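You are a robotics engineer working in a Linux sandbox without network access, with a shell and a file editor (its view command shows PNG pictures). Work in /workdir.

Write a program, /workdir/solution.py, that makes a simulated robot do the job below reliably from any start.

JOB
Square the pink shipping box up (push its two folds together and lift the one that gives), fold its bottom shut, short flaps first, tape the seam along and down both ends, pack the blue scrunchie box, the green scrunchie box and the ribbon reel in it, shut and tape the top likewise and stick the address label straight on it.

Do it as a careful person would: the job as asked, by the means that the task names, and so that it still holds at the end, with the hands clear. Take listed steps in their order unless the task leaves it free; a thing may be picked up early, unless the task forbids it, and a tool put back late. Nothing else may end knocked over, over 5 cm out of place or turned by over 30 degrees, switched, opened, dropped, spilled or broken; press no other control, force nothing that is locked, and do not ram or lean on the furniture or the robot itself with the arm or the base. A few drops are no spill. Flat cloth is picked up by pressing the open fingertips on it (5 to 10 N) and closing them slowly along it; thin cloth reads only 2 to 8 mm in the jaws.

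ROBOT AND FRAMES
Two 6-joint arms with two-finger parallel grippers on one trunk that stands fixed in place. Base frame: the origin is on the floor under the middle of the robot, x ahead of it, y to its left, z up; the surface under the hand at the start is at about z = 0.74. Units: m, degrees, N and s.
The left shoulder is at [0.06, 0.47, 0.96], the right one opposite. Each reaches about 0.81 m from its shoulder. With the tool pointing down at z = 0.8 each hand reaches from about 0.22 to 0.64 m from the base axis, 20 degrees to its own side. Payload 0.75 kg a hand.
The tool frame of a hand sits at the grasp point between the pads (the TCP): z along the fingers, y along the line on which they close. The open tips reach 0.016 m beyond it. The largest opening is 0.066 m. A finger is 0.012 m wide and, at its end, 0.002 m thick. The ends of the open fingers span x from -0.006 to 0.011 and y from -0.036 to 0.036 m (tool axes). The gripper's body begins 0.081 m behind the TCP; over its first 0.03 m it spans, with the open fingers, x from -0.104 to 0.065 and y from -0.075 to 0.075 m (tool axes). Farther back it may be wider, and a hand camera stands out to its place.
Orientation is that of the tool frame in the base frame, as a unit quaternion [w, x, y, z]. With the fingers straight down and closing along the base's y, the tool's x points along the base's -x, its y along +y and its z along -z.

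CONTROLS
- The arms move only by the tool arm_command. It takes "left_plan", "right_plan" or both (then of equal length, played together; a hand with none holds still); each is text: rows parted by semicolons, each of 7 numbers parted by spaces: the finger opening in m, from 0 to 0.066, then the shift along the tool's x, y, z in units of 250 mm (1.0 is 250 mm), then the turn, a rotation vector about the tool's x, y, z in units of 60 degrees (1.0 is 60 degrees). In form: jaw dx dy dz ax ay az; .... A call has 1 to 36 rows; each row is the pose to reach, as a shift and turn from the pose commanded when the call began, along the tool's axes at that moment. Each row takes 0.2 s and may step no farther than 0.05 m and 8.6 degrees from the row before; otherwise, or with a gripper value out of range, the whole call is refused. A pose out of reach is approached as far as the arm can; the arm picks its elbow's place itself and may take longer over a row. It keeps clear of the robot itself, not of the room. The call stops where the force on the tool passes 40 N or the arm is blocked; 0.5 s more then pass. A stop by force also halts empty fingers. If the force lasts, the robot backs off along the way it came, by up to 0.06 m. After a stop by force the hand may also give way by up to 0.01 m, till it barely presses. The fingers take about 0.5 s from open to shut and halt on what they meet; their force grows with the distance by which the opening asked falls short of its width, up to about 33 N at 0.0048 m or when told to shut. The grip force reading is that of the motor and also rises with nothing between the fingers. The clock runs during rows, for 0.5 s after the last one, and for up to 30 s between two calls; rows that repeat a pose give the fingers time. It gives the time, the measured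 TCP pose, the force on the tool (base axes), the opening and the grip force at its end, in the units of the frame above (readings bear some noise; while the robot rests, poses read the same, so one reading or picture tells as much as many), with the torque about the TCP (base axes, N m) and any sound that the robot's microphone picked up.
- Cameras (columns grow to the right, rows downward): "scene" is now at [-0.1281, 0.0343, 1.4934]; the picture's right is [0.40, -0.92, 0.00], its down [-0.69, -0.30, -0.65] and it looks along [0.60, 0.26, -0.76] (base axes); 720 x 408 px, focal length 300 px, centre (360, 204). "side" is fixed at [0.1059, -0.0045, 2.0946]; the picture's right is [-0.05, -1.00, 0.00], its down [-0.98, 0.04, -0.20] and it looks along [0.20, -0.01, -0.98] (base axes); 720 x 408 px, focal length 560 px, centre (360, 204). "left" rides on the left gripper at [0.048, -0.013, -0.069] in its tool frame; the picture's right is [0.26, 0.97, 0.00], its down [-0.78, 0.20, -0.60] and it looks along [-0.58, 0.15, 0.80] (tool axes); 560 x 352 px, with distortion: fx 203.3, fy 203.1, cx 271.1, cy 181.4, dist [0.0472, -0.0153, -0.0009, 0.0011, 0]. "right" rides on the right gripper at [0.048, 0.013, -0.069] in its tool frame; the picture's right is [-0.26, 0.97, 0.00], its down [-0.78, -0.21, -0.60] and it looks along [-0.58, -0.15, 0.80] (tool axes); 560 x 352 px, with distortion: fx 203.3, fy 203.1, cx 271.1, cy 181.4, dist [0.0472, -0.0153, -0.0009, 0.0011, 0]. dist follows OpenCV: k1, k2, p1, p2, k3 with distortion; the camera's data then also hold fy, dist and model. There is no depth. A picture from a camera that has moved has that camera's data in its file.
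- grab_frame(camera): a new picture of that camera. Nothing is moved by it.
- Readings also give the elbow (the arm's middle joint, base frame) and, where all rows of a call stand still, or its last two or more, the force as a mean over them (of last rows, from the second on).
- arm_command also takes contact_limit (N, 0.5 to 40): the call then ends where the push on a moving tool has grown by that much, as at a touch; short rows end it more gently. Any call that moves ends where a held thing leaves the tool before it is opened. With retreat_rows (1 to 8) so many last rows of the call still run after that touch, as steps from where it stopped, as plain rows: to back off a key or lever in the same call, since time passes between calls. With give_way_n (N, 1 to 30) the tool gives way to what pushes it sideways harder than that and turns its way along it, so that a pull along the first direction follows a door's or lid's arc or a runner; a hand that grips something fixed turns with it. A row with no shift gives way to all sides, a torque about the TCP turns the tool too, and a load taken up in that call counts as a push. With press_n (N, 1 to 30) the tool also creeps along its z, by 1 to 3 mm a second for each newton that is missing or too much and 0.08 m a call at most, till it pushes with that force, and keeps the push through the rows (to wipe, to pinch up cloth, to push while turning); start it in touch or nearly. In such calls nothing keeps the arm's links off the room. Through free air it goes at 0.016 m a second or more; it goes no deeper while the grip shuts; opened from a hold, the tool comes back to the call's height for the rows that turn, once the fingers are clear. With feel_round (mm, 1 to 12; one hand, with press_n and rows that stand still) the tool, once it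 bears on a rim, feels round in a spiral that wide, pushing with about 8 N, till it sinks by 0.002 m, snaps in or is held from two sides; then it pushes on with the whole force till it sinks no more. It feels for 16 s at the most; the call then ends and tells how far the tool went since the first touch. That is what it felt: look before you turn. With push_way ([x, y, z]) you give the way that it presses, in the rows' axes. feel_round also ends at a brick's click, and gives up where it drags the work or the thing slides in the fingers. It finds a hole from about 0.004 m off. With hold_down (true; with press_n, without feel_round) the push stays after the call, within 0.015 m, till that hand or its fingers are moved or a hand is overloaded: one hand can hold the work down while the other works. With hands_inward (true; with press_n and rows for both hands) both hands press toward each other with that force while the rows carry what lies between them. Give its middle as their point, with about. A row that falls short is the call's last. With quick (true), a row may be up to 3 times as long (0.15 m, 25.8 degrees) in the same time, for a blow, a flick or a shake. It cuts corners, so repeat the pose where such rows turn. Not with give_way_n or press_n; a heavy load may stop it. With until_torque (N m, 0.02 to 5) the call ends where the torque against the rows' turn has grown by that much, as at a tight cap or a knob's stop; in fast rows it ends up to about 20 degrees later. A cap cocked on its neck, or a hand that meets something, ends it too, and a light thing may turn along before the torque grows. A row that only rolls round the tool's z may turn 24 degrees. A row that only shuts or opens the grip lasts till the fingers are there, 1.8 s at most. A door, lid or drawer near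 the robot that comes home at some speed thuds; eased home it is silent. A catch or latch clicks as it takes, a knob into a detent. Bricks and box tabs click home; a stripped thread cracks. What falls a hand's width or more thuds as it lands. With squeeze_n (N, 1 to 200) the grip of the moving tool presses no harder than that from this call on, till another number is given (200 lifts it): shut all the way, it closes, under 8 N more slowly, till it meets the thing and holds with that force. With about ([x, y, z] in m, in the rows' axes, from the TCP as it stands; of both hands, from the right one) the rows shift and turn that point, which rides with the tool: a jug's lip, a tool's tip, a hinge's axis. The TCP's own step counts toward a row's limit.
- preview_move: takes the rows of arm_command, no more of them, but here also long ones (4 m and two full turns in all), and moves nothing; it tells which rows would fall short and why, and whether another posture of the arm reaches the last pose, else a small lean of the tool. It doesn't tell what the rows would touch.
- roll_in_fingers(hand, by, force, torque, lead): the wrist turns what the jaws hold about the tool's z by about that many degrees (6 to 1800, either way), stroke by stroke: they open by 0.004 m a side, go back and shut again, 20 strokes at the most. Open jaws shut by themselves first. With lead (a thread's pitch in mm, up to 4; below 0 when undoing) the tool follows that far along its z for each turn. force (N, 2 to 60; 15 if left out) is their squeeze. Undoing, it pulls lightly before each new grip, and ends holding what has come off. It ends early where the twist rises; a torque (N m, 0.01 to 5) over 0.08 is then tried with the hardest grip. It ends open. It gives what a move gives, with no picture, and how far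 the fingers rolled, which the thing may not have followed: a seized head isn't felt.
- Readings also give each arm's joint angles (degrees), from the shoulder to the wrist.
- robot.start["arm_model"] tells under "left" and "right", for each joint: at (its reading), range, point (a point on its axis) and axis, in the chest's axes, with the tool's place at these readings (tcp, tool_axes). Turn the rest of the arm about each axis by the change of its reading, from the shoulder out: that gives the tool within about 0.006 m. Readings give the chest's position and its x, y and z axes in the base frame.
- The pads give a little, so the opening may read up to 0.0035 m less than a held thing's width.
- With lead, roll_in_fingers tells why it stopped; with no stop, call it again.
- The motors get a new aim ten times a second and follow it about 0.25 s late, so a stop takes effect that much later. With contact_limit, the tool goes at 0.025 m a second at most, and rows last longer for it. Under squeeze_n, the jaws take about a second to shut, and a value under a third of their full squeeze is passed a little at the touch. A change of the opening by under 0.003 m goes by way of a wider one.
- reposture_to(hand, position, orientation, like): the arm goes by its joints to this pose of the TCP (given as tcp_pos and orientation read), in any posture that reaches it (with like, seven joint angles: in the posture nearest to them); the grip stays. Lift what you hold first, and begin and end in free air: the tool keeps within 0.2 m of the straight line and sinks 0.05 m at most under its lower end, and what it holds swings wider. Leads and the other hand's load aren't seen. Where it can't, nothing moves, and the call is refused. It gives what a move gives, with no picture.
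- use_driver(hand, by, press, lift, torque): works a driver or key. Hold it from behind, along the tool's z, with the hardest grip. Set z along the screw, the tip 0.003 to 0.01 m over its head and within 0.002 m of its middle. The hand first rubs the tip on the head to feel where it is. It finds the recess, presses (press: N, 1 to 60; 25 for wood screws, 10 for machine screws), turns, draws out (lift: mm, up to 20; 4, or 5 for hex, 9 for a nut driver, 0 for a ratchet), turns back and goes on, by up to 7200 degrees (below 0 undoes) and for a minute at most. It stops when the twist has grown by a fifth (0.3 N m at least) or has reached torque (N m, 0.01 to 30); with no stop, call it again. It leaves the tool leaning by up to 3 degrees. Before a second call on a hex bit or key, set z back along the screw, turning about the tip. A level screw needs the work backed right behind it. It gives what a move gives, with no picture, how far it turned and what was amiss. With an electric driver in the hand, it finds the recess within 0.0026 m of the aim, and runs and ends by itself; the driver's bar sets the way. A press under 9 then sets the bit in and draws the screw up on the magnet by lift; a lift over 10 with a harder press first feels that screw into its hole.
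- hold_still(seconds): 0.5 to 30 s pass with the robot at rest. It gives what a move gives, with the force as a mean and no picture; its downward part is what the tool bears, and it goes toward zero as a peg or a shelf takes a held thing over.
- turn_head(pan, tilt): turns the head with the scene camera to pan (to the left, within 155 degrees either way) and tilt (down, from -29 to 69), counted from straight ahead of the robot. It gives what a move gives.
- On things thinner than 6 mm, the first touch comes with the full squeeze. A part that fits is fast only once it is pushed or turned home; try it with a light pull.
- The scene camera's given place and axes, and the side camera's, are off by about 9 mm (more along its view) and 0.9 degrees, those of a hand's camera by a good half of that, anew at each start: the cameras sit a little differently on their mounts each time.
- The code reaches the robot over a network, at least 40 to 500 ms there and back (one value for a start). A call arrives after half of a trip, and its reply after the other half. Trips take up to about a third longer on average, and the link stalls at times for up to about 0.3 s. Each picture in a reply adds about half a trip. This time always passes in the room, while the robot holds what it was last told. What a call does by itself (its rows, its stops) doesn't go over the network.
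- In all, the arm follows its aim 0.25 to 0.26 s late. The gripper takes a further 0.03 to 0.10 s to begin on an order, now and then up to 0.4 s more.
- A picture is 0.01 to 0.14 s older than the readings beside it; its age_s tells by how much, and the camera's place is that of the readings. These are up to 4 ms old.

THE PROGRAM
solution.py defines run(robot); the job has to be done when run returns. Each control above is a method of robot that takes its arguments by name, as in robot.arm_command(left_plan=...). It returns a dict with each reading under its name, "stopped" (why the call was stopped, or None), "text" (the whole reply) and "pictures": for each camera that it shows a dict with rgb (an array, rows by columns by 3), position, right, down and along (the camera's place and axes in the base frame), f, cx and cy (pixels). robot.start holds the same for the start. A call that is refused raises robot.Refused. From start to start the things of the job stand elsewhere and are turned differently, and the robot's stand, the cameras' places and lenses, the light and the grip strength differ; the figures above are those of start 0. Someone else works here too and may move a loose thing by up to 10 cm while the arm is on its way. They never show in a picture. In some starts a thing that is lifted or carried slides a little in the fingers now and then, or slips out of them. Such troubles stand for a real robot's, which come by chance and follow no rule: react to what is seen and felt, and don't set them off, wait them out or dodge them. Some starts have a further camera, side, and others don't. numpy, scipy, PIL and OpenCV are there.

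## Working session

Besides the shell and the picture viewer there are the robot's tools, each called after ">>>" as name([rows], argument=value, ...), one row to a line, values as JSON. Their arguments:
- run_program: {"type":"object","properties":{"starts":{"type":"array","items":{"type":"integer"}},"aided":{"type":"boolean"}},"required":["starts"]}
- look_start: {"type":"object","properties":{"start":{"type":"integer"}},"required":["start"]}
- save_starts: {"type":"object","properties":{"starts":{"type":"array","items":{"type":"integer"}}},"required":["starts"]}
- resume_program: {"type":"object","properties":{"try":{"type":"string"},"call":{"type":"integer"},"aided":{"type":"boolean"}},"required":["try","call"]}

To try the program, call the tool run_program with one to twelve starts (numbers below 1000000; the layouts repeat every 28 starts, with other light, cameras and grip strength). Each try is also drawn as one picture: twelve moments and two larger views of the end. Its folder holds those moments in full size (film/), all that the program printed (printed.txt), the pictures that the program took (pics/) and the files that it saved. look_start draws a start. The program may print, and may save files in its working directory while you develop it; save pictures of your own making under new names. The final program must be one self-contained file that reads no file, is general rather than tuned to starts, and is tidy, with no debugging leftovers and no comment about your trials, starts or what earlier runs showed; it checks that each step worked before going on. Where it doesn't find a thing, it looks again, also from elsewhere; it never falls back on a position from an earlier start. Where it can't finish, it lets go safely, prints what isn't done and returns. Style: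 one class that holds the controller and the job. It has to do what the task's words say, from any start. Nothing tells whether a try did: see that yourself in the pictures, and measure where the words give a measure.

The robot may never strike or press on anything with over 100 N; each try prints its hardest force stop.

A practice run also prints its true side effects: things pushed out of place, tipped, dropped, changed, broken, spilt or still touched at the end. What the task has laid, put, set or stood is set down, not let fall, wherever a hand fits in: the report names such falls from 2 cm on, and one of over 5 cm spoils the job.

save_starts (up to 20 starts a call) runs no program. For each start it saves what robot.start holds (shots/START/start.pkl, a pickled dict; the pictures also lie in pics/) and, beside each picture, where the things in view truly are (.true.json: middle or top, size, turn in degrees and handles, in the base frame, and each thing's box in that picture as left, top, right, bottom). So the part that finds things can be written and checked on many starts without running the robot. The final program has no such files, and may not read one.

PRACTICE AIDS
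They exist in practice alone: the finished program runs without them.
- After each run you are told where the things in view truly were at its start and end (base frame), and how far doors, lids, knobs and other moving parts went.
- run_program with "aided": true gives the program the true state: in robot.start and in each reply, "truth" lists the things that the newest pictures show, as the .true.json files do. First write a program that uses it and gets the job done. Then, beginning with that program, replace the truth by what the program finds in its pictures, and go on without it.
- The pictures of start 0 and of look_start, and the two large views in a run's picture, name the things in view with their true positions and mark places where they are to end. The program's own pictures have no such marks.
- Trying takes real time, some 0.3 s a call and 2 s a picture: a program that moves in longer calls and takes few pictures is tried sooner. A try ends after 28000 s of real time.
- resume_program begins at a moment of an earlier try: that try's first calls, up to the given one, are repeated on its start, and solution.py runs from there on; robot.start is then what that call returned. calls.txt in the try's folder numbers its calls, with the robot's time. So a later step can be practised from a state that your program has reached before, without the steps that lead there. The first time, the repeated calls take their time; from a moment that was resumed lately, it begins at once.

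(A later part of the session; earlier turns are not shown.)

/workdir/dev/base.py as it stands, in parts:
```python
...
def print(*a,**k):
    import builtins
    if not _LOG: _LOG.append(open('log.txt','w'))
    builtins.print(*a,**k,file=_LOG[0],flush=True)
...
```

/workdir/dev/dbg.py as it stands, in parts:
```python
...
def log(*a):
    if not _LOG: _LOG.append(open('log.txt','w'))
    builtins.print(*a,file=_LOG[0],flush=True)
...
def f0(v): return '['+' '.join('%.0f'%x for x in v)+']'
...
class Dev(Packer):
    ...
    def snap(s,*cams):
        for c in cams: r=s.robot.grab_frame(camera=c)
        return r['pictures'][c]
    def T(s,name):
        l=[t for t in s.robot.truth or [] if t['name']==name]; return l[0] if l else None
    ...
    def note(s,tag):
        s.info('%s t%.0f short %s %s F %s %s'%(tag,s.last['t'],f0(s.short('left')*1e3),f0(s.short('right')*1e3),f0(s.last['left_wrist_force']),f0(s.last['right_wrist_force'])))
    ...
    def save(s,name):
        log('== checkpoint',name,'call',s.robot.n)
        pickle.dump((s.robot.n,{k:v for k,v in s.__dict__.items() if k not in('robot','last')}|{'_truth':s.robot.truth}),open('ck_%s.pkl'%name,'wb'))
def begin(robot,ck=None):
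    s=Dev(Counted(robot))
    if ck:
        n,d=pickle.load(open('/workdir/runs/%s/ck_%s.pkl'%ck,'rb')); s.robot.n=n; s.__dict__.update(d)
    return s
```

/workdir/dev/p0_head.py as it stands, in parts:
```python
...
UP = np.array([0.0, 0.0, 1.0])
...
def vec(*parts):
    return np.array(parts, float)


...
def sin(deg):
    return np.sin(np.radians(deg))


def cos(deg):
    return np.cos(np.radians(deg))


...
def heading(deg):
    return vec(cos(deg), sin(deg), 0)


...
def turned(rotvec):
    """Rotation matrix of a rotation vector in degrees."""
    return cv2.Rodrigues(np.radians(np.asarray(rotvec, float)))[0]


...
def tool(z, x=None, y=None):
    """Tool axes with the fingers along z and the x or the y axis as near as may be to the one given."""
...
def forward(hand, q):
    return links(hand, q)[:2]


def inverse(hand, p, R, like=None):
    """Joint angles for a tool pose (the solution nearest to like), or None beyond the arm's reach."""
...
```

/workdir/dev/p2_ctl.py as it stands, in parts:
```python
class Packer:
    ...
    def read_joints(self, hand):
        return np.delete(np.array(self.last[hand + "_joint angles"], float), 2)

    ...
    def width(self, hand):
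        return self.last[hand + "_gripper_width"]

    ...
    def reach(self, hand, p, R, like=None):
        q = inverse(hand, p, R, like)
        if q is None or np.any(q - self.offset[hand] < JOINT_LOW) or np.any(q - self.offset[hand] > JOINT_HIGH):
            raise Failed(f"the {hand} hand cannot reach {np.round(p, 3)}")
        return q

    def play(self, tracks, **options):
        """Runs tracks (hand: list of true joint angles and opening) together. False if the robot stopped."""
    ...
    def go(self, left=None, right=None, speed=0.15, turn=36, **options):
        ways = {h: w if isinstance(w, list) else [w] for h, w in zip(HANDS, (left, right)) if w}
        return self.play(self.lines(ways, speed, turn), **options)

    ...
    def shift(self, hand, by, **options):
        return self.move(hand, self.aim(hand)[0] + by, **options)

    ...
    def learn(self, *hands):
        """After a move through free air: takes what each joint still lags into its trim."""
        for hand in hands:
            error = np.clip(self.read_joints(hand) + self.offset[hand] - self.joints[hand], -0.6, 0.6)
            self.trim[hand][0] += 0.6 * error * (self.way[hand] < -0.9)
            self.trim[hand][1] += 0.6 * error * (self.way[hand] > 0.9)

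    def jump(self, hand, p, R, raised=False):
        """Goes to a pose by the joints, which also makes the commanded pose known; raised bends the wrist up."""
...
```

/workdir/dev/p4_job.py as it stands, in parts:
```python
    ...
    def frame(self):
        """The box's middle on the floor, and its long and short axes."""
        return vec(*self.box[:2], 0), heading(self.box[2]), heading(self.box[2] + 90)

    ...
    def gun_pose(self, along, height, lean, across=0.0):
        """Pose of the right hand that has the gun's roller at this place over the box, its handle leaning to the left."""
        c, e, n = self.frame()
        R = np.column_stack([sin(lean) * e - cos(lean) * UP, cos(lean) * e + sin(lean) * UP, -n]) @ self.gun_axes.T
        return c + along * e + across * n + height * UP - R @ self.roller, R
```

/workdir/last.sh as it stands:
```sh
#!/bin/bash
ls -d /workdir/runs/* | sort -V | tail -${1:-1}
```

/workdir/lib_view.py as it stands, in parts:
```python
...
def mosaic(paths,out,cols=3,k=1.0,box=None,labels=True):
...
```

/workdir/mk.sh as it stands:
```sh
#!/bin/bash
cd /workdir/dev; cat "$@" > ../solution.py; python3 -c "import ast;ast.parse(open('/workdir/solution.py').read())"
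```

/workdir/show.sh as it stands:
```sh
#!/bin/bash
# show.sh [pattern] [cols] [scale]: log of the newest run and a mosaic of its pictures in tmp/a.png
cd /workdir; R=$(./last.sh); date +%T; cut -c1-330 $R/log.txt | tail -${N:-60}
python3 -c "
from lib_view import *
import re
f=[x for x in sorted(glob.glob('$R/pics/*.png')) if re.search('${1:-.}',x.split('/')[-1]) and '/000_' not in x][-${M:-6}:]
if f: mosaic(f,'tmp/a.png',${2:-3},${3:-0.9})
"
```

View /workdir/tmp/a.png

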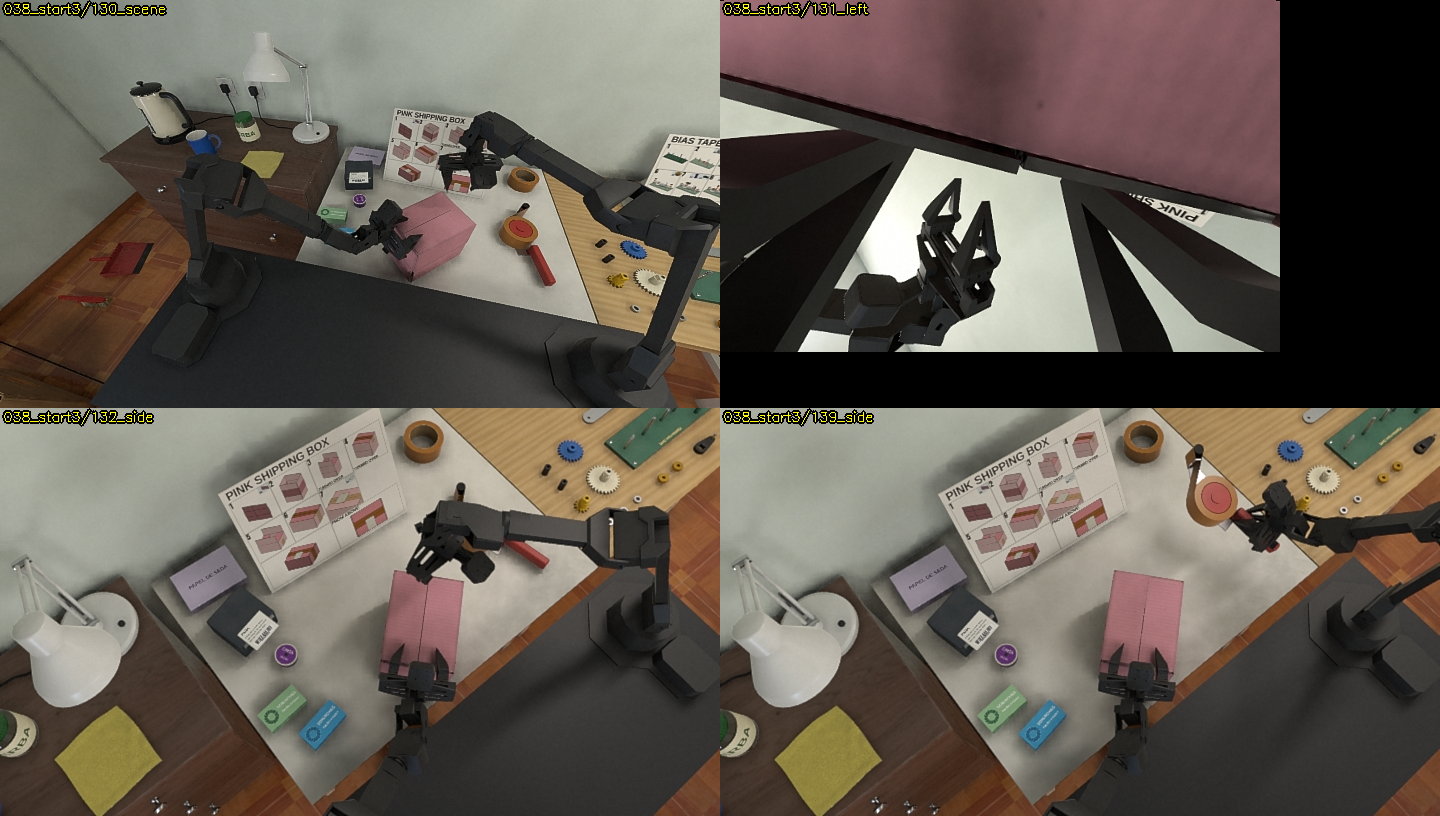

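```bash
cd /workdir/dev && cat > t3.py <<'E'
exec(open('p0_head.py').read())
import sys
def gun(pitch,flip=1):
    u,v=heading(0),heading(90); R=tool(u*cos(pitch)-UP*sin(pitch),x=-u*flip); A=R.T@np.column_stack([u,v,UP]); return A,A@vec(.186,-.034,.003)
for pitch in (55,):
 for yaw,cx,cy in((-48,.354,-.079),(-65,.375,-.08),(-80,.39,-.08)):
  for rim in(.912,.836):
    c=vec(cx,cy,rim); e=heading(yaw); n=heading(yaw+90); A,ro=gun(pitch)
    q=None;o=[]
    for al,h,lean in((.117,-.045,0),(.117,0,0),(.105,.012,20),(0,.012,40),(-.105,.012,45),(-.117,-.045,45),(-.125,-.05,20)):
        R=np.column_stack([sin(lean) * e - cos(lean) * UP, cos(lean) * e + sin(lean) * UP, -n]) @ A.T
        qq=inverse('right',c+al*e+h*UP-R@ro,R,q)
        if qq is None: o.append(None); continue
        q=qq; o.append(q.round().astype(int).tolist())
    print(yaw,rim,o)
E
python3 t3.py
```

```text
-48 0.912 [[32, -4, 112, 27, 19, 149], [32, -6, 106, 19, 27, 157], [53, -6, 105, 140, -33, 25], [81, 12, 91, 113, -61, 45], [93, 30, 65, 113, -76, 39], [93, 35, 69, 111, -74, 47], [84, 16, 88, 120, -53, 60]]
-48 0.836 [[32, 3, 121, 76, 9, 98], [32, -2, 116, 38, 14, 137], [53, -2, 115, 119, -23, 49], [81, 16, 99, 105, -56, 59], [93, 34, 74, 110, -71, 51], [93, 40, 75, 108, -70, 58], [84, 21, 96, 111, -48, 75]]
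-65 0.912 [[38, -9, 118, -34, 20, -140], [38, -11, 111, -24, 28, -150], [58, -2, 101, -54, 49, -133], [78, 26, 69, -64, 76, -136], None, None, [80, 32, 64, -57, 69, -121]]
-65 0.836 [[38, -2, 126, -84, 11, -89], [38, -6, 122, -47, 15, -126], [58, 1, 111, -66, 42, -115], [78, 29, 79, -68, 71, -124], [86, 61, 23, -66, 90, -148], [86, 68, 20, -66, 89, -143], [80, 35, 73, -62, 63, -110]]
-80 0.912 [[47, -10, 119, -56, 36, -106], [47, -12, 112, -48, 42, -117], [62, 3, 94, -57, 65, -121], [75, 43, 40, -64, 92, -142], None, None, [76, 56, 19, -56, 90, -132]]
-80 0.836 [[47, -3, 128, -79, 30, -80], [47, -8, 123, -64, 33, -96], [62, 7, 105, -64, 58, -108], [75, 43, 54, -64, 86, -129], None, None, [76, 52, 42, -57, 79, -117]]
```

```bash
cd /workdir/dev && cat > t3.py <<'E'
exec(open('p0_head.py').read())
import sys
def gun(pitch,flip=1):
    u,v=heading(0),heading(90); R=tool(u*cos(pitch)-UP*sin(pitch),x=-u*flip); A=R.T@np.column_stack([u,v,UP]); return A,A@vec(.186,-.034,.003)
P=np.array(((.13,-.06,-5),(.117,0,0),(.105,.012,20),(0,.012,40),(-.105,.012,48),(-.117,-.05,48),(-.13,-.05,10)))
P=np.array([a+(b-a)*t for a,b in zip(P,P[1:]) for t in(0,.33,.67)]+[P[-1]])
for pitch in (35,45,55):
 res=[]
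 for yaw in range(-100,-40,5):
  for cx in(.34,.36,.38,.40,.42):
   for cy in(-.08,-.11,-.14,-.17,-.2):
    Q=[]
    for rim in(.912,.836):
        c=vec(cx,cy,rim); e=heading(yaw); n=heading(yaw+90); A,ro=gun(pitch)
        for al,h,lean in P:
            R=np.column_stack([sin(lean) * e - cos(lean) * UP, cos(lean) * e + sin(lean) * UP, -n]) @ A.T
            Q.append(inverse('right',c+al*e+h*UP-R@ro,R))
    if any(q is None for q in Q): continue
    Q=np.array(Q); m=[Q[:,2].min()-25,Q[:,4].min()-5,115-Q[:,4].max(),175-np.abs(Q[:,5]).max(),175-np.abs(Q[:,3]).max()]
    if Q[:,5].max()>0 and Q[:,5].min()<-90: continue
    res.append((round(min(m)),yaw,cx,cy,np.round(m)))
 res.sort(key=lambda r:-r[0]); print(pitch)
 for cy in(-.08,-.11,-.14,-.17,-.2): print('  ',[r for r in res if r[3]==cy][:2])
E
python3 t3.py
```

```text
35
   []
   []
   []
   []
   []
45
   []
   []
   []
   []
   []
55
   []
   []
   [(1, -70, 0.34, -0.14, array([ 9.,  1., 18., 13., 20.])), (-1, -70, 0.36, -0.14, array([ 8., -1., 19.,  4.,  2.]))]
   [(1, -75, 0.34, -0.17, array([15.,  1., 16., 18., 37.])), (0, -75, 0.36, -0.17, array([13.,  0., 18., 11., 18.]))]
   [(3, -85, 0.34, -0.2, array([ 3.,  9.,  9., 27., 82.])), (1, -80, 0.34, -0.2, array([20.,  1., 15., 20., 54.]))]
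```

```bash
cd /workdir/dev && cat >> p2_ctl.py <<'E'

    def swing(self, hand, p, R, raised=False):
        """Goes to a pose with all joints turning evenly."""
        start, q = self.joints[hand], self.reach(hand, p, R, vec(0, 0, 0, 0, -1e6 if raised else 1e6, 0))
        steps = int(np.abs(q - start).max() / 6) + 1
        return self.play({hand: [(start + (q - start) * (i + 1) / steps, self.jaw[hand]) for i in range(steps)]})
E
cat > e16.py <<'E'
def run(robot):
    s=begin(robot,('038_start3','d')); s.verbose=False
    s.box=vec(0.354,-0.079,-48); rim=0.912+0.0035
    s.gun_axes=turned(vec(0,-3,0))@s.gun_axes if (turned(vec(0,-3,0))@s.gun_axes)[2,0]>s.gun_axes[2,0] else turned(vec(0,3,0))@s.gun_axes
    s.roller=s.gun_axes@vec(0.186,-0.034,0.003)
    def rep(tag):
        s.snap('scene','side'); s.note(tag+' w%.1f'%(s.width('right')*1e3)); log('      q',f0(s.read_joints('right')),f0(s.joints['right']),s.last['text'][-200:].replace('\n','|') if 'sound' in s.last['text'] else '')
    s.swing('right',*s.gun_pose(0.1,rim+0.07,25)); rep('above')
    s.go(right=s.gun_pose(0.097,rim+0.03,25),speed=0.06); s.learn('right'); rep('near'); log([t for t in s.robot.truth if 'gun' in t['name'] or 'tape' in t['name']]); s.save('e')
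    s.go(right=s.gun_pose(0.097,rim+0.004,25),speed=0.04); rep('pressed')
    s.go(right=s.gun_pose(0.06,rim+0.004,25),speed=0.04); rep('rolled')
    s.go(right=s.gun_pose(0.02,rim+0.004,25),speed=0.04); rep('rolled'); s.save('f')
E
../mk.sh p0_head.py p2_ctl.py p4_job.py dbg.py e16.py; python3 dry.py 038_start3 d | tail -8
```

```text
dry ok, t 12
```

>>> resume_program(try="038_start3", call=104, aided=true)

```text
start 3: the program ran to its end; ended at 200 s after 15 calls; force stops 0; side effects: order box back bottom is still touched; order box front bottom is still touched; order gun is still touched; picture: runs/039_start3/film.png
truly, at the start (base frame, m): pink shipping box middle [0.402, 0.024, 0.742], turned -85.0 degrees; scrunchie box middle [0.341, 0.204, 0.757], turned -80.0 degrees; pink shipping box inside top [0.36, 0.02, 0.818], turned -85.0 degrees; scrunchie box middle [0.426, 0.267, 0.757], turned -85.0 degrees; ribbon reel middle [0.524, 0.184, 0.753], turned -153.0 degrees; address label middle [0.596, 0.204, 0.816], turned -77.0 degrees; pink shipping box left bottom flap middle [0.317, 0.047, 0.748], turned to 0.0 degrees (shut 90.0, open 0.0); pink shipping box front bottom flap middle [0.316, 0.017, 0.742], turned to 0.0 degrees (shut 90.0, open 0.0); pink shipping box back bottom flap middle [0.328, -0.133, 0.751], turned to 0.0 degrees (shut 90.0, open 0.0); pink shipping box left wall middle [0.399, 0.054, 0.748], turned to 2.0 degrees (shut 90.0, open 0.0); pink shipping box back wall middle [0.414, -0.126, 0.751], turned to 178.0 degrees (shut 90.0, open 0.0); pink shipping box left top flap middle [0.481, 0.06, 0.748], turned to 0.0 degrees (shut 90.0, open 0.0); pink shipping box front top flap middle [0.488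, 0.031, 0.742], turned to 0.0 degrees (shut 90.0, open 0.0); pink shipping box back top flap middle [0.5, -0.119, 0.751], turned to 0.0 degrees (shut 90.0, open 0.0); label feeder middle [0.647, 0.216, 0.777], turned -77.0 degrees; yellow rag middle [0.543, 0.608, 0.863], its own corners [[0.454, 0.68, 0.863], [0.472, 0.523, 0.863], [0.628, 0.538, 0.866], [0.611, 0.694, 0.863]], 100% lying open
truly, at the end (base frame, m): pink shipping box middle [0.292, -0.129, 0.864], turned -48.0 degrees; scrunchie box middle [0.338, 0.217, 0.757], turned -80.0 degrees; pink shipping box inside top [0.348, -0.077, 0.906], turned -48.0 degrees; scrunchie box middle [0.426, 0.267, 0.757], turned -85.0 degrees; ribbon reel middle [0.524, 0.184, 0.753], turned -153.0 degrees; address label middle [0.596, 0.204, 0.816], turned -77.0 degrees; pink shipping box left bottom flap middle [0.301, -0.023, 0.908], turned to 90.0 degrees (shut 90.0, open 0.0); red tape gun middle [0.358, -0.084, 1.075], turned -49.0 degrees; pink shipping box back bottom flap middle [0.373, -0.046, 0.912], turned to 90.3 degrees (shut 90.0, open 0.0); pink shipping box left wall middle [0.274, 0.005, 0.864], turned to 92.4 degrees (shut 90.0, open 0.0); pink shipping box front bottom flap middle [0.32, -0.103, 0.912], turned to 90.3 degrees (shut 90.0, open 0.0); pink shipping box back wall middle [0.401, -0.02, 0.864], turned to 87.6 degrees (shut 90.0, open 0.0); pink shipping box right bottom flap middle [0.391, -0.126, 0.908], turned to 90.0 degrees (shut 90.0, open 0.0); pink shipping box left top flap middle [0.274, 0.005, 0.781], turned to -0.6 degrees (shut 90.0, open 0.0); pink shipping box back top flap middle [0.401, -0.02, 0.778], turned to -0.7 degrees (shut 90.0, open 0.0); pink shipping box front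 top flap middle [0.293, -0.128, 0.778], turned to 2.0 degrees (shut 90.0, open 0.0)
truly, parts that move: pink shipping box left bottom flap turns from 90 (shut) to 0 (open) degrees: 0 at the start, 0 to 98 on the way, 90 at the end; pink shipping box front bottom flap turns from 90 (shut) to 0 (open) degrees: 0 at the start, -0.3 to 90.3 on the way, 90.3 at the end; pink shipping box back bottom flap turns from 90 (shut) to 0 (open) degrees: 0 at the start, -0.6 to 90.3 on the way, 90.3 at the end; pink shipping box left wall turns from 90 (shut) to 0 (open) degrees: 2 at the start, 2 to 92.4 on the way, 92.4 at the end; pink shipping box back wall turns from 90 (shut) to 0 (open) degrees: 178 at the start, 87.6 to 178 on the way, 87.6 at the end; pink shipping box left top flap turns from 90 (shut) to 0 (open) degrees: 0 at the start, -0.7 to 0 on the way, -0.6 at the end; pink shipping box front top flap turns from 90 (shut) to 0 (open) degrees: 0 at the start, 0 to 2.8 on the way, 2 at the end; pink shipping box back top flap turns from 90 (shut) to 0 (open) degrees: 0 at the start, -1.5 to 2.7 on the way, -0.7 at the end
```

```bash
cd /workdir && ./show.sh xx; R=$(./last.sh); python3 -c "
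from lib_view import *
f=sorted(glob.glob('$R/pics/*scene.png'))[-5:]; mosaic(f,'tmp/a.png',3,2.2,(370,100,570,300))"
```

```text
13:20:17
    above w21.8 t188 short [2 -2 13] [-3 -3 8] F [0 -0 10] [-2 -7 -11] BOX [0.291 -0.129 0.864] yaw -48.0 tilt 90 red tape gun [0.407, -0.142, 1.14] yaw -45.0 tilt 92 Bb=90 Fb=90 Lb=89.7 Rb=89.7 Bt=-1.4 Ft=2.8 Lt=-0.6 Lw=92.4
      q [60 -5 91 -41 48 -161] [58 -4 91 -38 49 -163] 
    near w21.8 t191 short [2 -3 13] [-1 2 -5] F [0 2 10] [1 1 1] BOX [0.291 -0.129 0.864] yaw -48.0 tilt 90 red tape gun [0.407, -0.136, 1.086] yaw -48.0 tilt 90 Bb=90 Fb=90 Lb=89.7 Rb=89.7 Bt=-1.3 Ft=2.6 Lt=-0.6 Lw=92.4
      q [60 -3 98 -46 42 -154] [59 -4 98 -43 44 -155] 
[{'name': 'red tape gun', 'centre': [0.407, -0.136, 1.086], 'size': [0.307, 0.125, 0.058], 'yaw': -48.0, 'tilt': 90, 'foot_top_z': [0.92, 1.252], 'handles': [[0.373, -0.097, 1.166]]}]
== checkpoint e call 110
   >> heard: rip
    pressed w21.8 t194 short [2 -3 12] [-0 3 7] F [-0 0 10] [2 5 9] BOX [0.292 -0.129 0.864] yaw -48.0 tilt 90 red tape gun [0.408, -0.136, 1.075] yaw -48.0 tilt 90 Bb=90.3 Fb=90.3 Lb=90 Rb=90 Bt=-0.8 Ft=2.1 Lt=-0.6 Lw=92.4
      q [60 -3 102 -51 39 -150] [59 -3 102 -47 40 -150] 
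   >> heard: rip
    rolled w21.8 t196 short [3 -3 12] [1 -2 7] F [-1 2 11] [-2 -10 -2] BOX [0.292 -0.129 0.864] yaw -48.0 tilt 90 red tape gun [0.384, -0.114, 1.075] yaw -49.0 tilt 90 Bb=90.3 Fb=90.3 Lb=90 Rb=90 Bt=-0.8 Ft=2.1 Lt=-0.6 Lw=92.4
      q [66 -1 100 -53 44 -145] [64 -1 100 -50 45 -145] 
   >> heard: rip
    rolled w21.8 t199 short [3 -3 12] [2 -1 7] F [0 1 10] [-2 -11 -2] BOX [0.292 -0.129 0.864] yaw -48.0 tilt 90 red tape gun [0.358, -0.084, 1.075] yaw -49.0 tilt 90 Bb=90.3 Fb=90.3 Lb=90 Rb=90 Bt=-0.7 Ft=2 Lt=-0.6 Lw=92.4
      q [72 2 96 -56 49 -141] [70 2 96 -52 50 -141] 
== checkpoint f call 119
```

View /workdir/tmp/a.png

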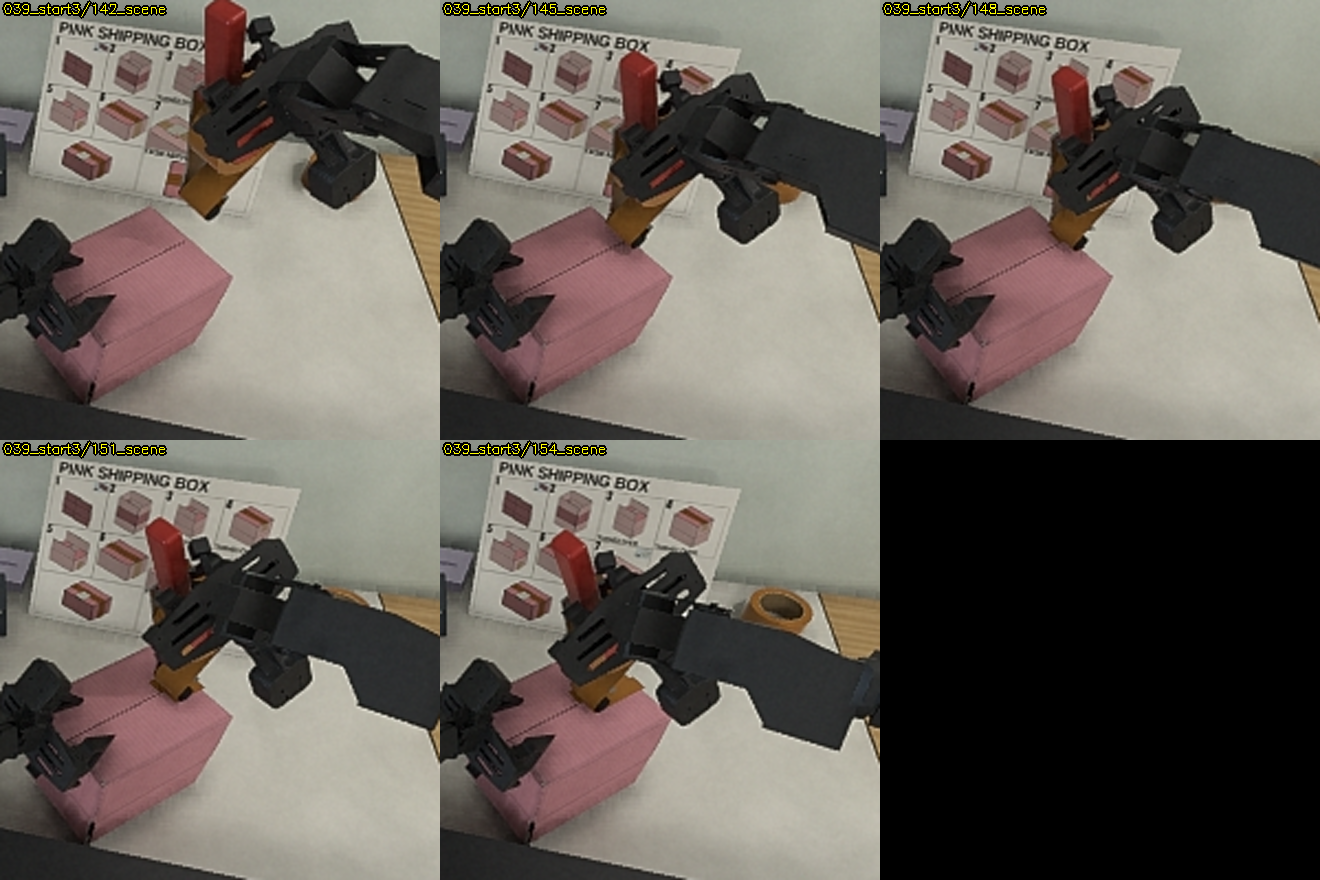

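```bash
cd /workdir && R=$(./last.sh); python3 -c "
from lib_view import *
f=sorted(glob.glob('$R/pics/*scene.png'))[-3:]; mosaic(f,'tmp/b.png',3,5,(410,180,490,260))
f=sorted(glob.glob('$R/pics/*side.png'))[-3:]; mosaic(f,'tmp/c.png',3,3.33,(380,120,500,240))
import cv2,numpy as np
a,b=cv2.imread('tmp/b.png'),cv2.imread('tmp/c.png'); b=cv2.resize(b,a.shape[1::-1]); cv2.imwrite('tmp/a.png',np.vstack([a,b]))"
```

```text
(no output)
```

View /workdir/tmp/a.png

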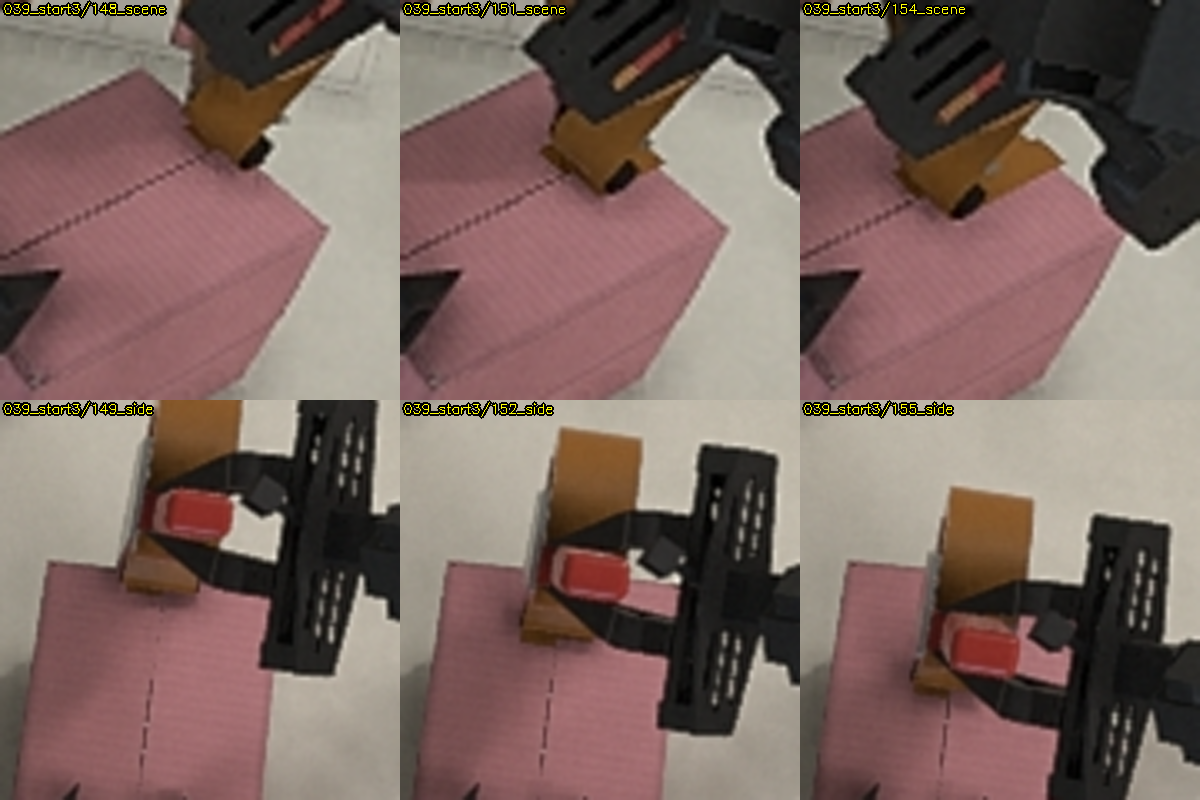

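```bash
cd /workdir/dev && cat > e17.py <<'E'
def run(robot):
    s=begin(robot,('039_start3','f')); s.verbose=False
    s.box=vec(0.348,-0.077,-48); rim=0.912+0.0035; c,e,n=s.frame()
    def rep(tag):
        s.snap('left','scene'); s.note(tag+' w%.1f'%(s.width('right')*1e3))
    s.shift('left',0.02*UP); s.shift('left',-0.1*e+0.02*UP)
    # camera looks 37 deg off the fingers toward -x
    s.go(left=(c-0.27*e+0.0*n+0.95*UP,tool(e*cos(35)-UP*sin(35)+0.15*n,x=-UP)))
    s.go(right=[s.gun_pose(-0.04,rim+0.004,35),s.gun_pose(-0.1,rim+0.006,45)],speed=0.05); rep('edge'); s.save('g')
    s.go(right=[s.gun_pose(-0.112,rim+0.004,45),s.gun_pose(-0.118,rim-0.008,45)],speed=0.04); rep('corner')
    s.go(right=[s.gun_pose(-0.118,rim-0.045,45)],speed=0.04); rep('down'); s.save('h')
    s.go(right=[s.gun_pose(-0.122,rim-0.047,30)],speed=0.04); rep('tilt')
    s.go(right=[s.gun_pose(-0.128,rim-0.055,15)],speed=0.04); rep('tilt')
    s.go(right=[s.gun_pose(-0.15,rim-0.055,15)],speed=0.04); rep('away')
E
../mk.sh p0_head.py p2_ctl.py p4_job.py dbg.py e17.py; python3 dry.py 039_start3 f | tail -8
```

```text
dry ok, t 15
```

>>> resume_program(try="039_start3", call=119, aided=true)

```text
start 3: the program ran to its end; ended at 224 s after 21 calls; force stops 0; side effects: order gun is still touched; picture: runs/040_start3/film.png
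truly, at the start (base frame, m): pink shipping box middle [0.402, 0.024, 0.742], turned -85.0 degrees; scrunchie box middle [0.341, 0.204, 0.757], turned -80.0 degrees; pink shipping box inside top [0.36, 0.02, 0.818], turned -85.0 degrees; scrunchie box middle [0.426, 0.267, 0.757], turned -85.0 degrees; ribbon reel middle [0.524, 0.184, 0.753], turned -153.0 degrees; address label middle [0.596, 0.204, 0.816], turned -77.0 degrees; pink shipping box left bottom flap middle [0.317, 0.047, 0.748], turned to 0.0 degrees (shut 90.0, open 0.0); pink shipping box front bottom flap middle [0.316, 0.017, 0.742], turned to 0.0 degrees (shut 90.0, open 0.0); pink shipping box back bottom flap middle [0.328, -0.133, 0.751], turned to 0.0 degrees (shut 90.0, open 0.0); pink shipping box left wall middle [0.399, 0.054, 0.748], turned to 2.0 degrees (shut 90.0, open 0.0); pink shipping box back wall middle [0.414, -0.126, 0.751], turned to 178.0 degrees (shut 90.0, open 0.0); pink shipping box left top flap middle [0.481, 0.06, 0.748], turned to 0.0 degrees (shut 90.0, open 0.0); pink shipping box front top flap middle [0.488, 0.031, 0.742], turned to 0.0 degrees (shut 90.0, open 0.0); pink shipping box back top flap middle [0.5, -0.119, 0.751], turned to 0.0 degrees (shut 90.0, open 0.0); label feeder middle [0.647, 0.216, 0.777], turned -77.0 degrees; yellow rag middle [0.543, 0.608, 0.863], its own corners [[0.454, 0.68, 0.863], [0.472, 0.523, 0.863], [0.628, 0.538, 0.866], [0.611, 0.694, 0.863]], 100% lying open
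truly, at the end (base frame, m): pink shipping box middle [0.303, -0.141, 0.864], turned -49.0 degrees; scrunchie box middle [0.338, 0.217, 0.757], turned -80.0 degrees; pink shipping box inside top [0.361, -0.09, 0.906], turned -49.0 degrees; scrunchie box middle [0.426, 0.267, 0.757], turned -85.0 degrees; ribbon reel middle [0.524, 0.184, 0.753], turned -153.0 degrees; address label middle [0.596, 0.204, 0.816], turned -77.0 degrees; red tape gun middle [0.251, 0.025, 1.002], turned -53.0 degrees; pink shipping box left bottom flap middle [0.314, -0.035, 0.908], turned to 90.0 degrees (shut 90.0, open 0.0); pink shipping box left wall middle [0.288, -0.007, 0.864], turned to 92.4 degrees (shut 90.0, open 0.0); pink shipping box back bottom flap middle [0.386, -0.06, 0.912], turned to 90.3 degrees (shut 90.0, open 0.0); pink shipping box front bottom flap middle [0.332, -0.116, 0.912], turned to 90.3 degrees (shut 90.0, open 0.0); pink shipping box left top flap middle [0.288, -0.007, 0.782], turned to -0.6 degrees (shut 90.0, open 0.0); pink shipping box back wall middle [0.414, -0.034, 0.864], turned to 87.6 degrees (shut 90.0, open 0.0); pink shipping box right bottom flap middle [0.403, -0.14, 0.908], turned to 90.0 degrees (shut 90.0, open 0.0); pink shipping box back top flap middle [0.414, -0.034, 0.778], turned to -0.5 degrees (shut 90.0, open 0.0); pink shipping box front top flap middle [0.304, -0.14, 0.778], turned to 1.4 degrees (shut 90.0, open 0.0)
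truly, parts that move: pink shipping box left bottom flap turns from 90 (shut) to 0 (open) degrees: 0 at the start, 0 to 90 on the way, 90 at the end; pink shipping box front bottom flap turns from 90 (shut) to 0 (open) degrees: 0 at the start, 0 to 90.3 on the way, 90.3 at the end; pink shipping box back bottom flap turns from 90 (shut) to 0 (open) degrees: 0 at the start, 0 to 90.3 on the way, 90.3 at the end; pink shipping box left wall turns from 90 (shut) to 0 (open) degrees: 2 at the start, 2 to 92.4 on the way, 92.4 at the end; pink shipping box back wall turns from 90 (shut) to 0 (open) degrees: 178 at the start, 87.6 to 178 on the way, 87.6 at the end; pink shipping box left top flap turns from 90 (shut) to 0 (open) degrees: 0 at the start, -0.6 to 0 on the way, -0.6 at the end; pink shipping box front top flap turns from 90 (shut) to 0 (open) degrees: 0 at the start, 0 to 2.8 on the way, 1.4 at the end; pink shipping box back top flap turns from 90 (shut) to 0 (open) degrees: 0 at the start, -0.6 to 0 on the way, -0.5 at the end
```

```bash
cd /workdir && ./show.sh left 3 0.85
```

```text
13:23:43
   >> heard: rip, rip, rip, rip
    edge w21.8 t209 short [-0 2 1] [1 -1 5] F [-2 -6 -4] [2 -18 -4] BOX [0.292 -0.128 0.864] yaw -48.0 tilt 90 red tape gun [0.235, 0.044, 1.061] yaw -49.0 tilt 90 Bb=90.3 Fb=90.3 Lb=90 Rb=90 Bt=-0.6 Ft=1.8 Lt=-0.6 Lw=92.4
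== checkpoint g call 125
    corner w21.8 t212 short [-0 2 1] [-2 1 -1] F [-1 -6 -4] [2 -18 -8] BOX [0.294 -0.130 0.864] yaw -48.0 tilt 90 red tape gun [0.219, 0.059, 1.039] yaw -49.0 tilt 90 Bb=90.3 Fb=90.3 Lb=90 Rb=90 Bt=-0.6 Ft=1.5 Lt=-0.6 Lw=92.4
    down w22.6 t214 short [-0 4 -0] [-1 -0 11] F [-0 -2 -7] [0 1 8] BOX [0.294 -0.130 0.864] yaw -48.0 tilt 90 red tape gun [0.219, 0.059, 1.01] yaw -50.0 tilt 90 Bb=90.3 Fb=90.3 Lb=90 Rb=90 Bt=-0.6 Ft=1.5 Lt=-0.6 Lw=92.4
== checkpoint h call 131
    tilt w22.4 t217 short [-0 4 -1] [-2 -0 -4] F [-1 -2 -4] [-2 17 -3] BOX [0.294 -0.130 0.864] yaw -48.0 tilt 90 red tape gun [0.242, 0.034, 1.009] yaw -51.0 tilt 88 Bb=90.3 Fb=90.3 Lb=90 Rb=90 Bt=-0.6 Ft=1.5 Lt=-0.6 Lw=92.4
    tilt w22.4 t220 short [-0 4 -0] [-4 1 -1] F [-1 -2 -3] [0 16 -2] BOX [0.303 -0.141 0.864] yaw -49.0 tilt 90 red tape gun [0.263, 0.011, 1.005] yaw -52.0 tilt 89 Bb=90.3 Fb=90.3 Lb=90 Rb=90 Bt=-0.5 Ft=1.4 Lt=-0.6 Lw=92.4
    away w22.2 t222 short [-0 4 -0] [-1 -1 -5] F [0 -3 -3] [0 -14 -7] BOX [0.303 -0.141 0.864] yaw -49.0 tilt 90 red tape gun [0.251, 0.025, 1.002] yaw -53.0 tilt 89 Bb=90.3 Fb=90.3 Lb=90 Rb=90 Bt=-0.5 Ft=1.4 Lt=-0.6 Lw=92.4
```

View /workdir/tmp/a.png

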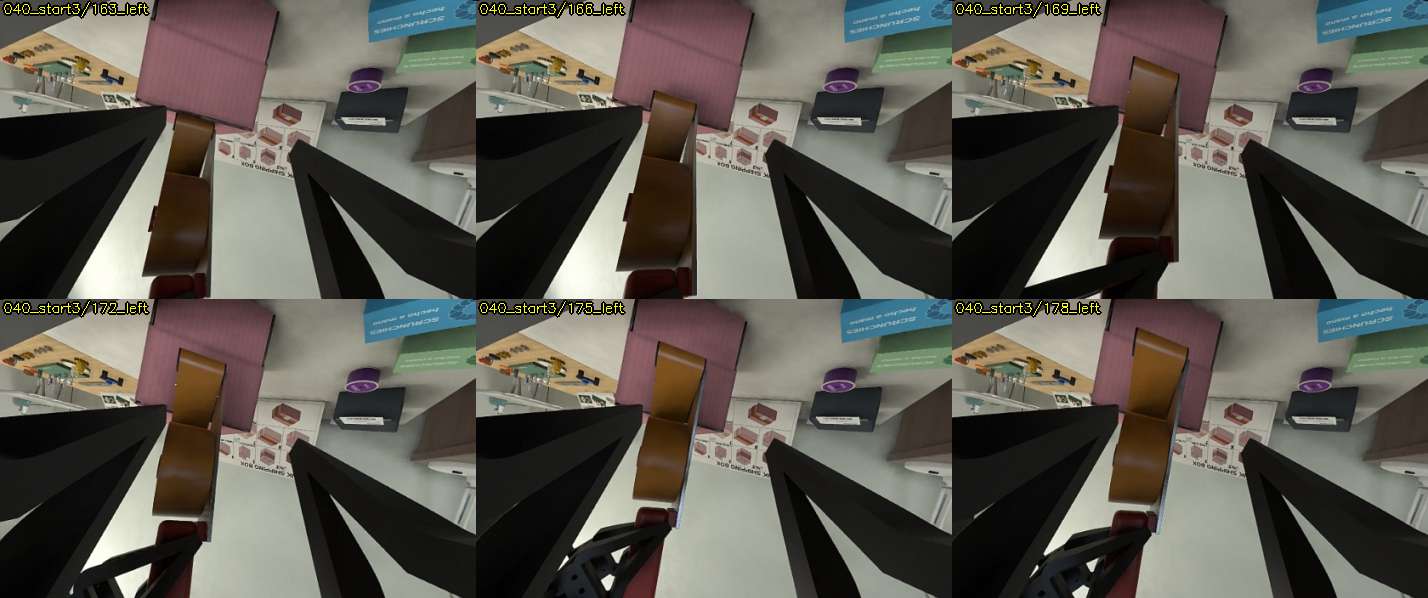

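```bash
cd /workdir && R=$(./last.sh); python3 -c "
from lib_view import *
f=sorted(glob.glob('$R/pics/*scene.png'))[-6:]; mosaic(f,'tmp/a.png',3,3,(330,150,480,290))"; grep -i -n "rip\|heard\|cut" $R/calls.txt | head; tail -22 $R/calls.txt | cut -c1-150
```

```text
119 200.0 s grab_frame
120 201.1 s arm_command
121 202.7 s arm_command
122 204.3 s arm_command
123 208.9 s arm_command
124 209.3 s grab_frame
125 209.7 s grab_frame
126 211.5 s arm_command
127 211.8 s grab_frame
128 212.2 s grab_frame
129 214.2 s arm_command
130 214.6 s grab_frame
131 215.0 s grab_frame
132 217.2 s arm_command
133 217.4 s grab_frame
134 217.9 s grab_frame
135 220.1 s arm_command
136 220.4 s grab_frame
137 220.8 s grab_frame
138 222.4 s arm_command
139 222.7 s grab_frame
140 223.2 s grab_frame
```

View /workdir/tmp/a.png

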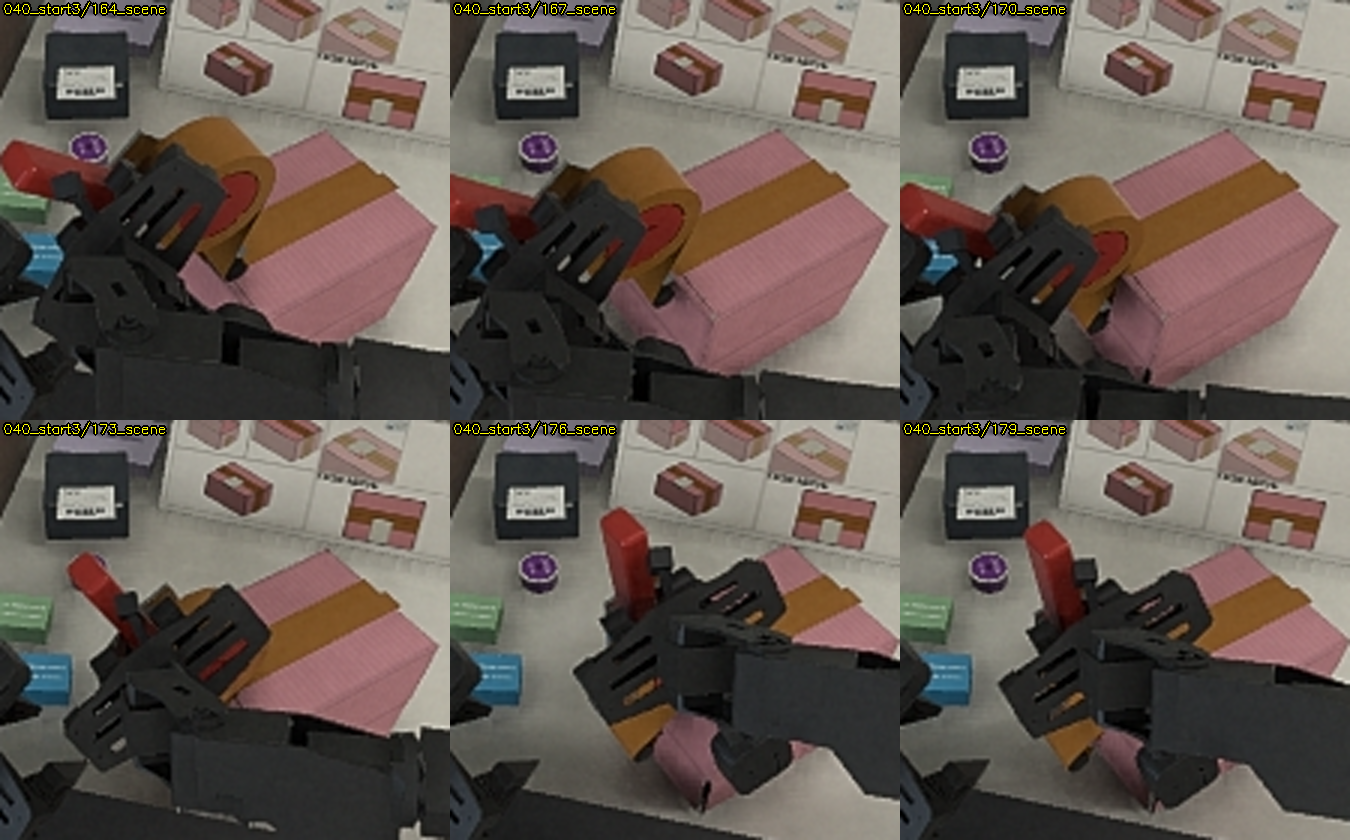

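```bash
cd /workdir/dev && cat >> dbg.py <<'E'
def sync(s,*hs):
    for h in hs:
        q=s.read_joints(h)+s.offset[h]; s.joints[h]=q; s.jump(h,*forward(h,q),raised=q[4]<0)
E
cat > e18.py <<'E'
def run(robot):
    s=begin(robot,('040_start3','h')); s.verbose=False; s.robot.n=140
    rim=0.912+0.0035; c,e,n=s.frame()
    sync(s,'right')
    def rep(tag):
        s.snap('left','scene'); s.note(tag+' w%.1f'%(s.width('right')*1e3))
    s.go(right=[s.gun_pose(-0.17,rim-0.05,15,-0.03)],speed=0.04); rep('away')
    s.go(right=[s.gun_pose(-0.15,rim+0.05,15,-0.06)],speed=0.04); rep('away')
E
../mk.sh p0_head.py p2_ctl.py p4_job.py dbg.py e18.py; python3 dry.py 040_start3 h | tail -8
```

```text
dry ok, t 7
```

>>> resume_program(try="040_start3", call=140, aided=true)

```text
start 3: the program ran to its end; ended at 232 s after 7 calls; force stops 0; side effects: order gun is still touched; picture: runs/041_start3/film.png
truly, at the start (base frame, m): pink shipping box middle [0.402, 0.024, 0.742], turned -85.0 degrees; scrunchie box middle [0.341, 0.204, 0.757], turned -80.0 degrees; pink shipping box inside top [0.36, 0.02, 0.818], turned -85.0 degrees; scrunchie box middle [0.426, 0.267, 0.757], turned -85.0 degrees; ribbon reel middle [0.524, 0.184, 0.753], turned -153.0 degrees; address label middle [0.596, 0.204, 0.816], turned -77.0 degrees; pink shipping box left bottom flap middle [0.317, 0.047, 0.748], turned to 0.0 degrees (shut 90.0, open 0.0); pink shipping box front bottom flap middle [0.316, 0.017, 0.742], turned to 0.0 degrees (shut 90.0, open 0.0); pink shipping box back bottom flap middle [0.328, -0.133, 0.751], turned to 0.0 degrees (shut 90.0, open 0.0); pink shipping box left wall middle [0.399, 0.054, 0.748], turned to 2.0 degrees (shut 90.0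, open 0.0); pink shipping box back wall middle [0.414, -0.126, 0.751], turned to 178.0 degrees (shut 90.0, open 0.0); pink shipping box left top flap middle [0.481, 0.06, 0.748], turned to 0.0 degrees (shut 90.0, open 0.0); pink shipping box front top flap middle [0.488, 0.031, 0.742], turned to 0.0 degrees (shut 90.0, open 0.0); pink shipping box back top flap middle [0.5, -0.119, 0.751], turned to 0.0 degrees (shut 90.0, open 0.0); label feeder middle [0.647, 0.216, 0.777], turned -77.0 degrees; yellow rag middle [0.543, 0.608, 0.863], its own corners [[0.454, 0.68, 0.863], [0.472, 0.523, 0.863], [0.628, 0.538, 0.866], [0.611, 0.694, 0.863]], 100% lying open
truly, at the end (base frame, m): pink shipping box middle [0.303, -0.141, 0.864], turned -49.0 degrees; scrunchie box middle [0.338, 0.217, 0.757], turned -80.0 degrees; pink shipping box inside top [0.361, -0.09, 0.906], turned -49.0 degrees; scrunchie box middle [0.426, 0.267, 0.757], turned -85.0 degrees; ribbon reel middle [0.524, 0.184, 0.753], turned -153.0 degrees; address label middle [0.596, 0.204, 0.816], turned -77.0 degrees; red tape gun middle [0.204, -0.013, 1.109], turned -53.0 degrees; pink shipping box left wall middle [0.288, -0.007, 0.864], turned to 92.4 degrees (shut 90.0, open 0.0); pink shipping box left bottom flap middle [0.314, -0.035, 0.908], turned to 90.0 degrees (shut 90.0, open 0.0); pink shipping box left top flap middle [0.288, -0.007, 0.782], turned to -0.6 degrees (shut 90.0, open 0.0); pink shipping box back bottom flap middle [0.386, -0.06, 0.912], turned to 90.3 degrees (shut 90.0, open 0.0); pink shipping box front bottom flap middle [0.332, -0.116, 0.912], turned to 90.3 degrees (shut 90.0, open 0.0); pink shipping box back wall middle [0.414, -0.034, 0.864], turned to 87.6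 degrees (shut 90.0, open 0.0); pink shipping box back top flap middle [0.414, -0.034, 0.778], turned to -0.5 degrees (shut 90.0, open 0.0); pink shipping box front top flap middle [0.304, -0.14, 0.778], turned to 1.4 degrees (shut 90.0, open 0.0); pink shipping box right bottom flap middle [0.403, -0.14, 0.908], turned to 90.0 degrees (shut 90.0, open 0.0)
truly, parts that move: pink shipping box left bottom flap turns from 90 (shut) to 0 (open) degrees: 0 at the start, 0 to 90 on the way, 90 at the end; pink shipping box front bottom flap turns from 90 (shut) to 0 (open) degrees: 0 at the start, 0 to 90.3 on the way, 90.3 at the end; pink shipping box back bottom flap turns from 90 (shut) to 0 (open) degrees: 0 at the start, 0 to 90.3 on the way, 90.3 at the end; pink shipping box left wall turns from 90 (shut) to 0 (open) degrees: 2 at the start, 2 to 92.4 on the way, 92.4 at the end; pink shipping box back wall turns from 90 (shut) to 0 (open) degrees: 178 at the start, 87.6 to 178 on the way, 87.6 at the end; pink shipping box left top flap turns from 90 (shut) to 0 (open) degrees: 0 at the start, -0.6 to 0 on the way, -0.6 at the end; pink shipping box front top flap turns from 90 (shut) to 0 (open) degrees: 0 at the start, 0 to 2 on the way, 1.4 at the end; pink shipping box back top flap turns from 90 (shut) to 0 (open) degrees: 0 at the start, -0.5 to 0 on the way, -0.5 at the end
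```

```bash
cd /workdir && ./show.sh . 2 1.0
```

```text
13:26:33
   >> heard: snap
    away w22.2 t226 short [-0 3 1] [-0 0 -2] F [-1 -3 -3] [1 16 -3] BOX [0.303 -0.141 0.864] yaw -49.0 tilt 90 red tape gun [0.216, 0.02, 1.01] yaw -52.0 tilt 89 Bb=90.3 Fb=90.3 Lb=90 Rb=90 Bt=-0.5 Ft=1.4 Lt=-0.6 Lw=92.4
    away w22.2 t231 short [-0 3 1] [-3 1 -4] F [-1 -2 -2] [1 0 -10] BOX [0.303 -0.141 0.864] yaw -49.0 tilt 90 red tape gun [0.204, -0.013, 1.109] yaw -53.0 tilt 89 Bb=90.3 Fb=90.3 Lb=90 Rb=90 Bt=-0.5 Ft=1.4 Lt=-0.6 Lw=92.4
```

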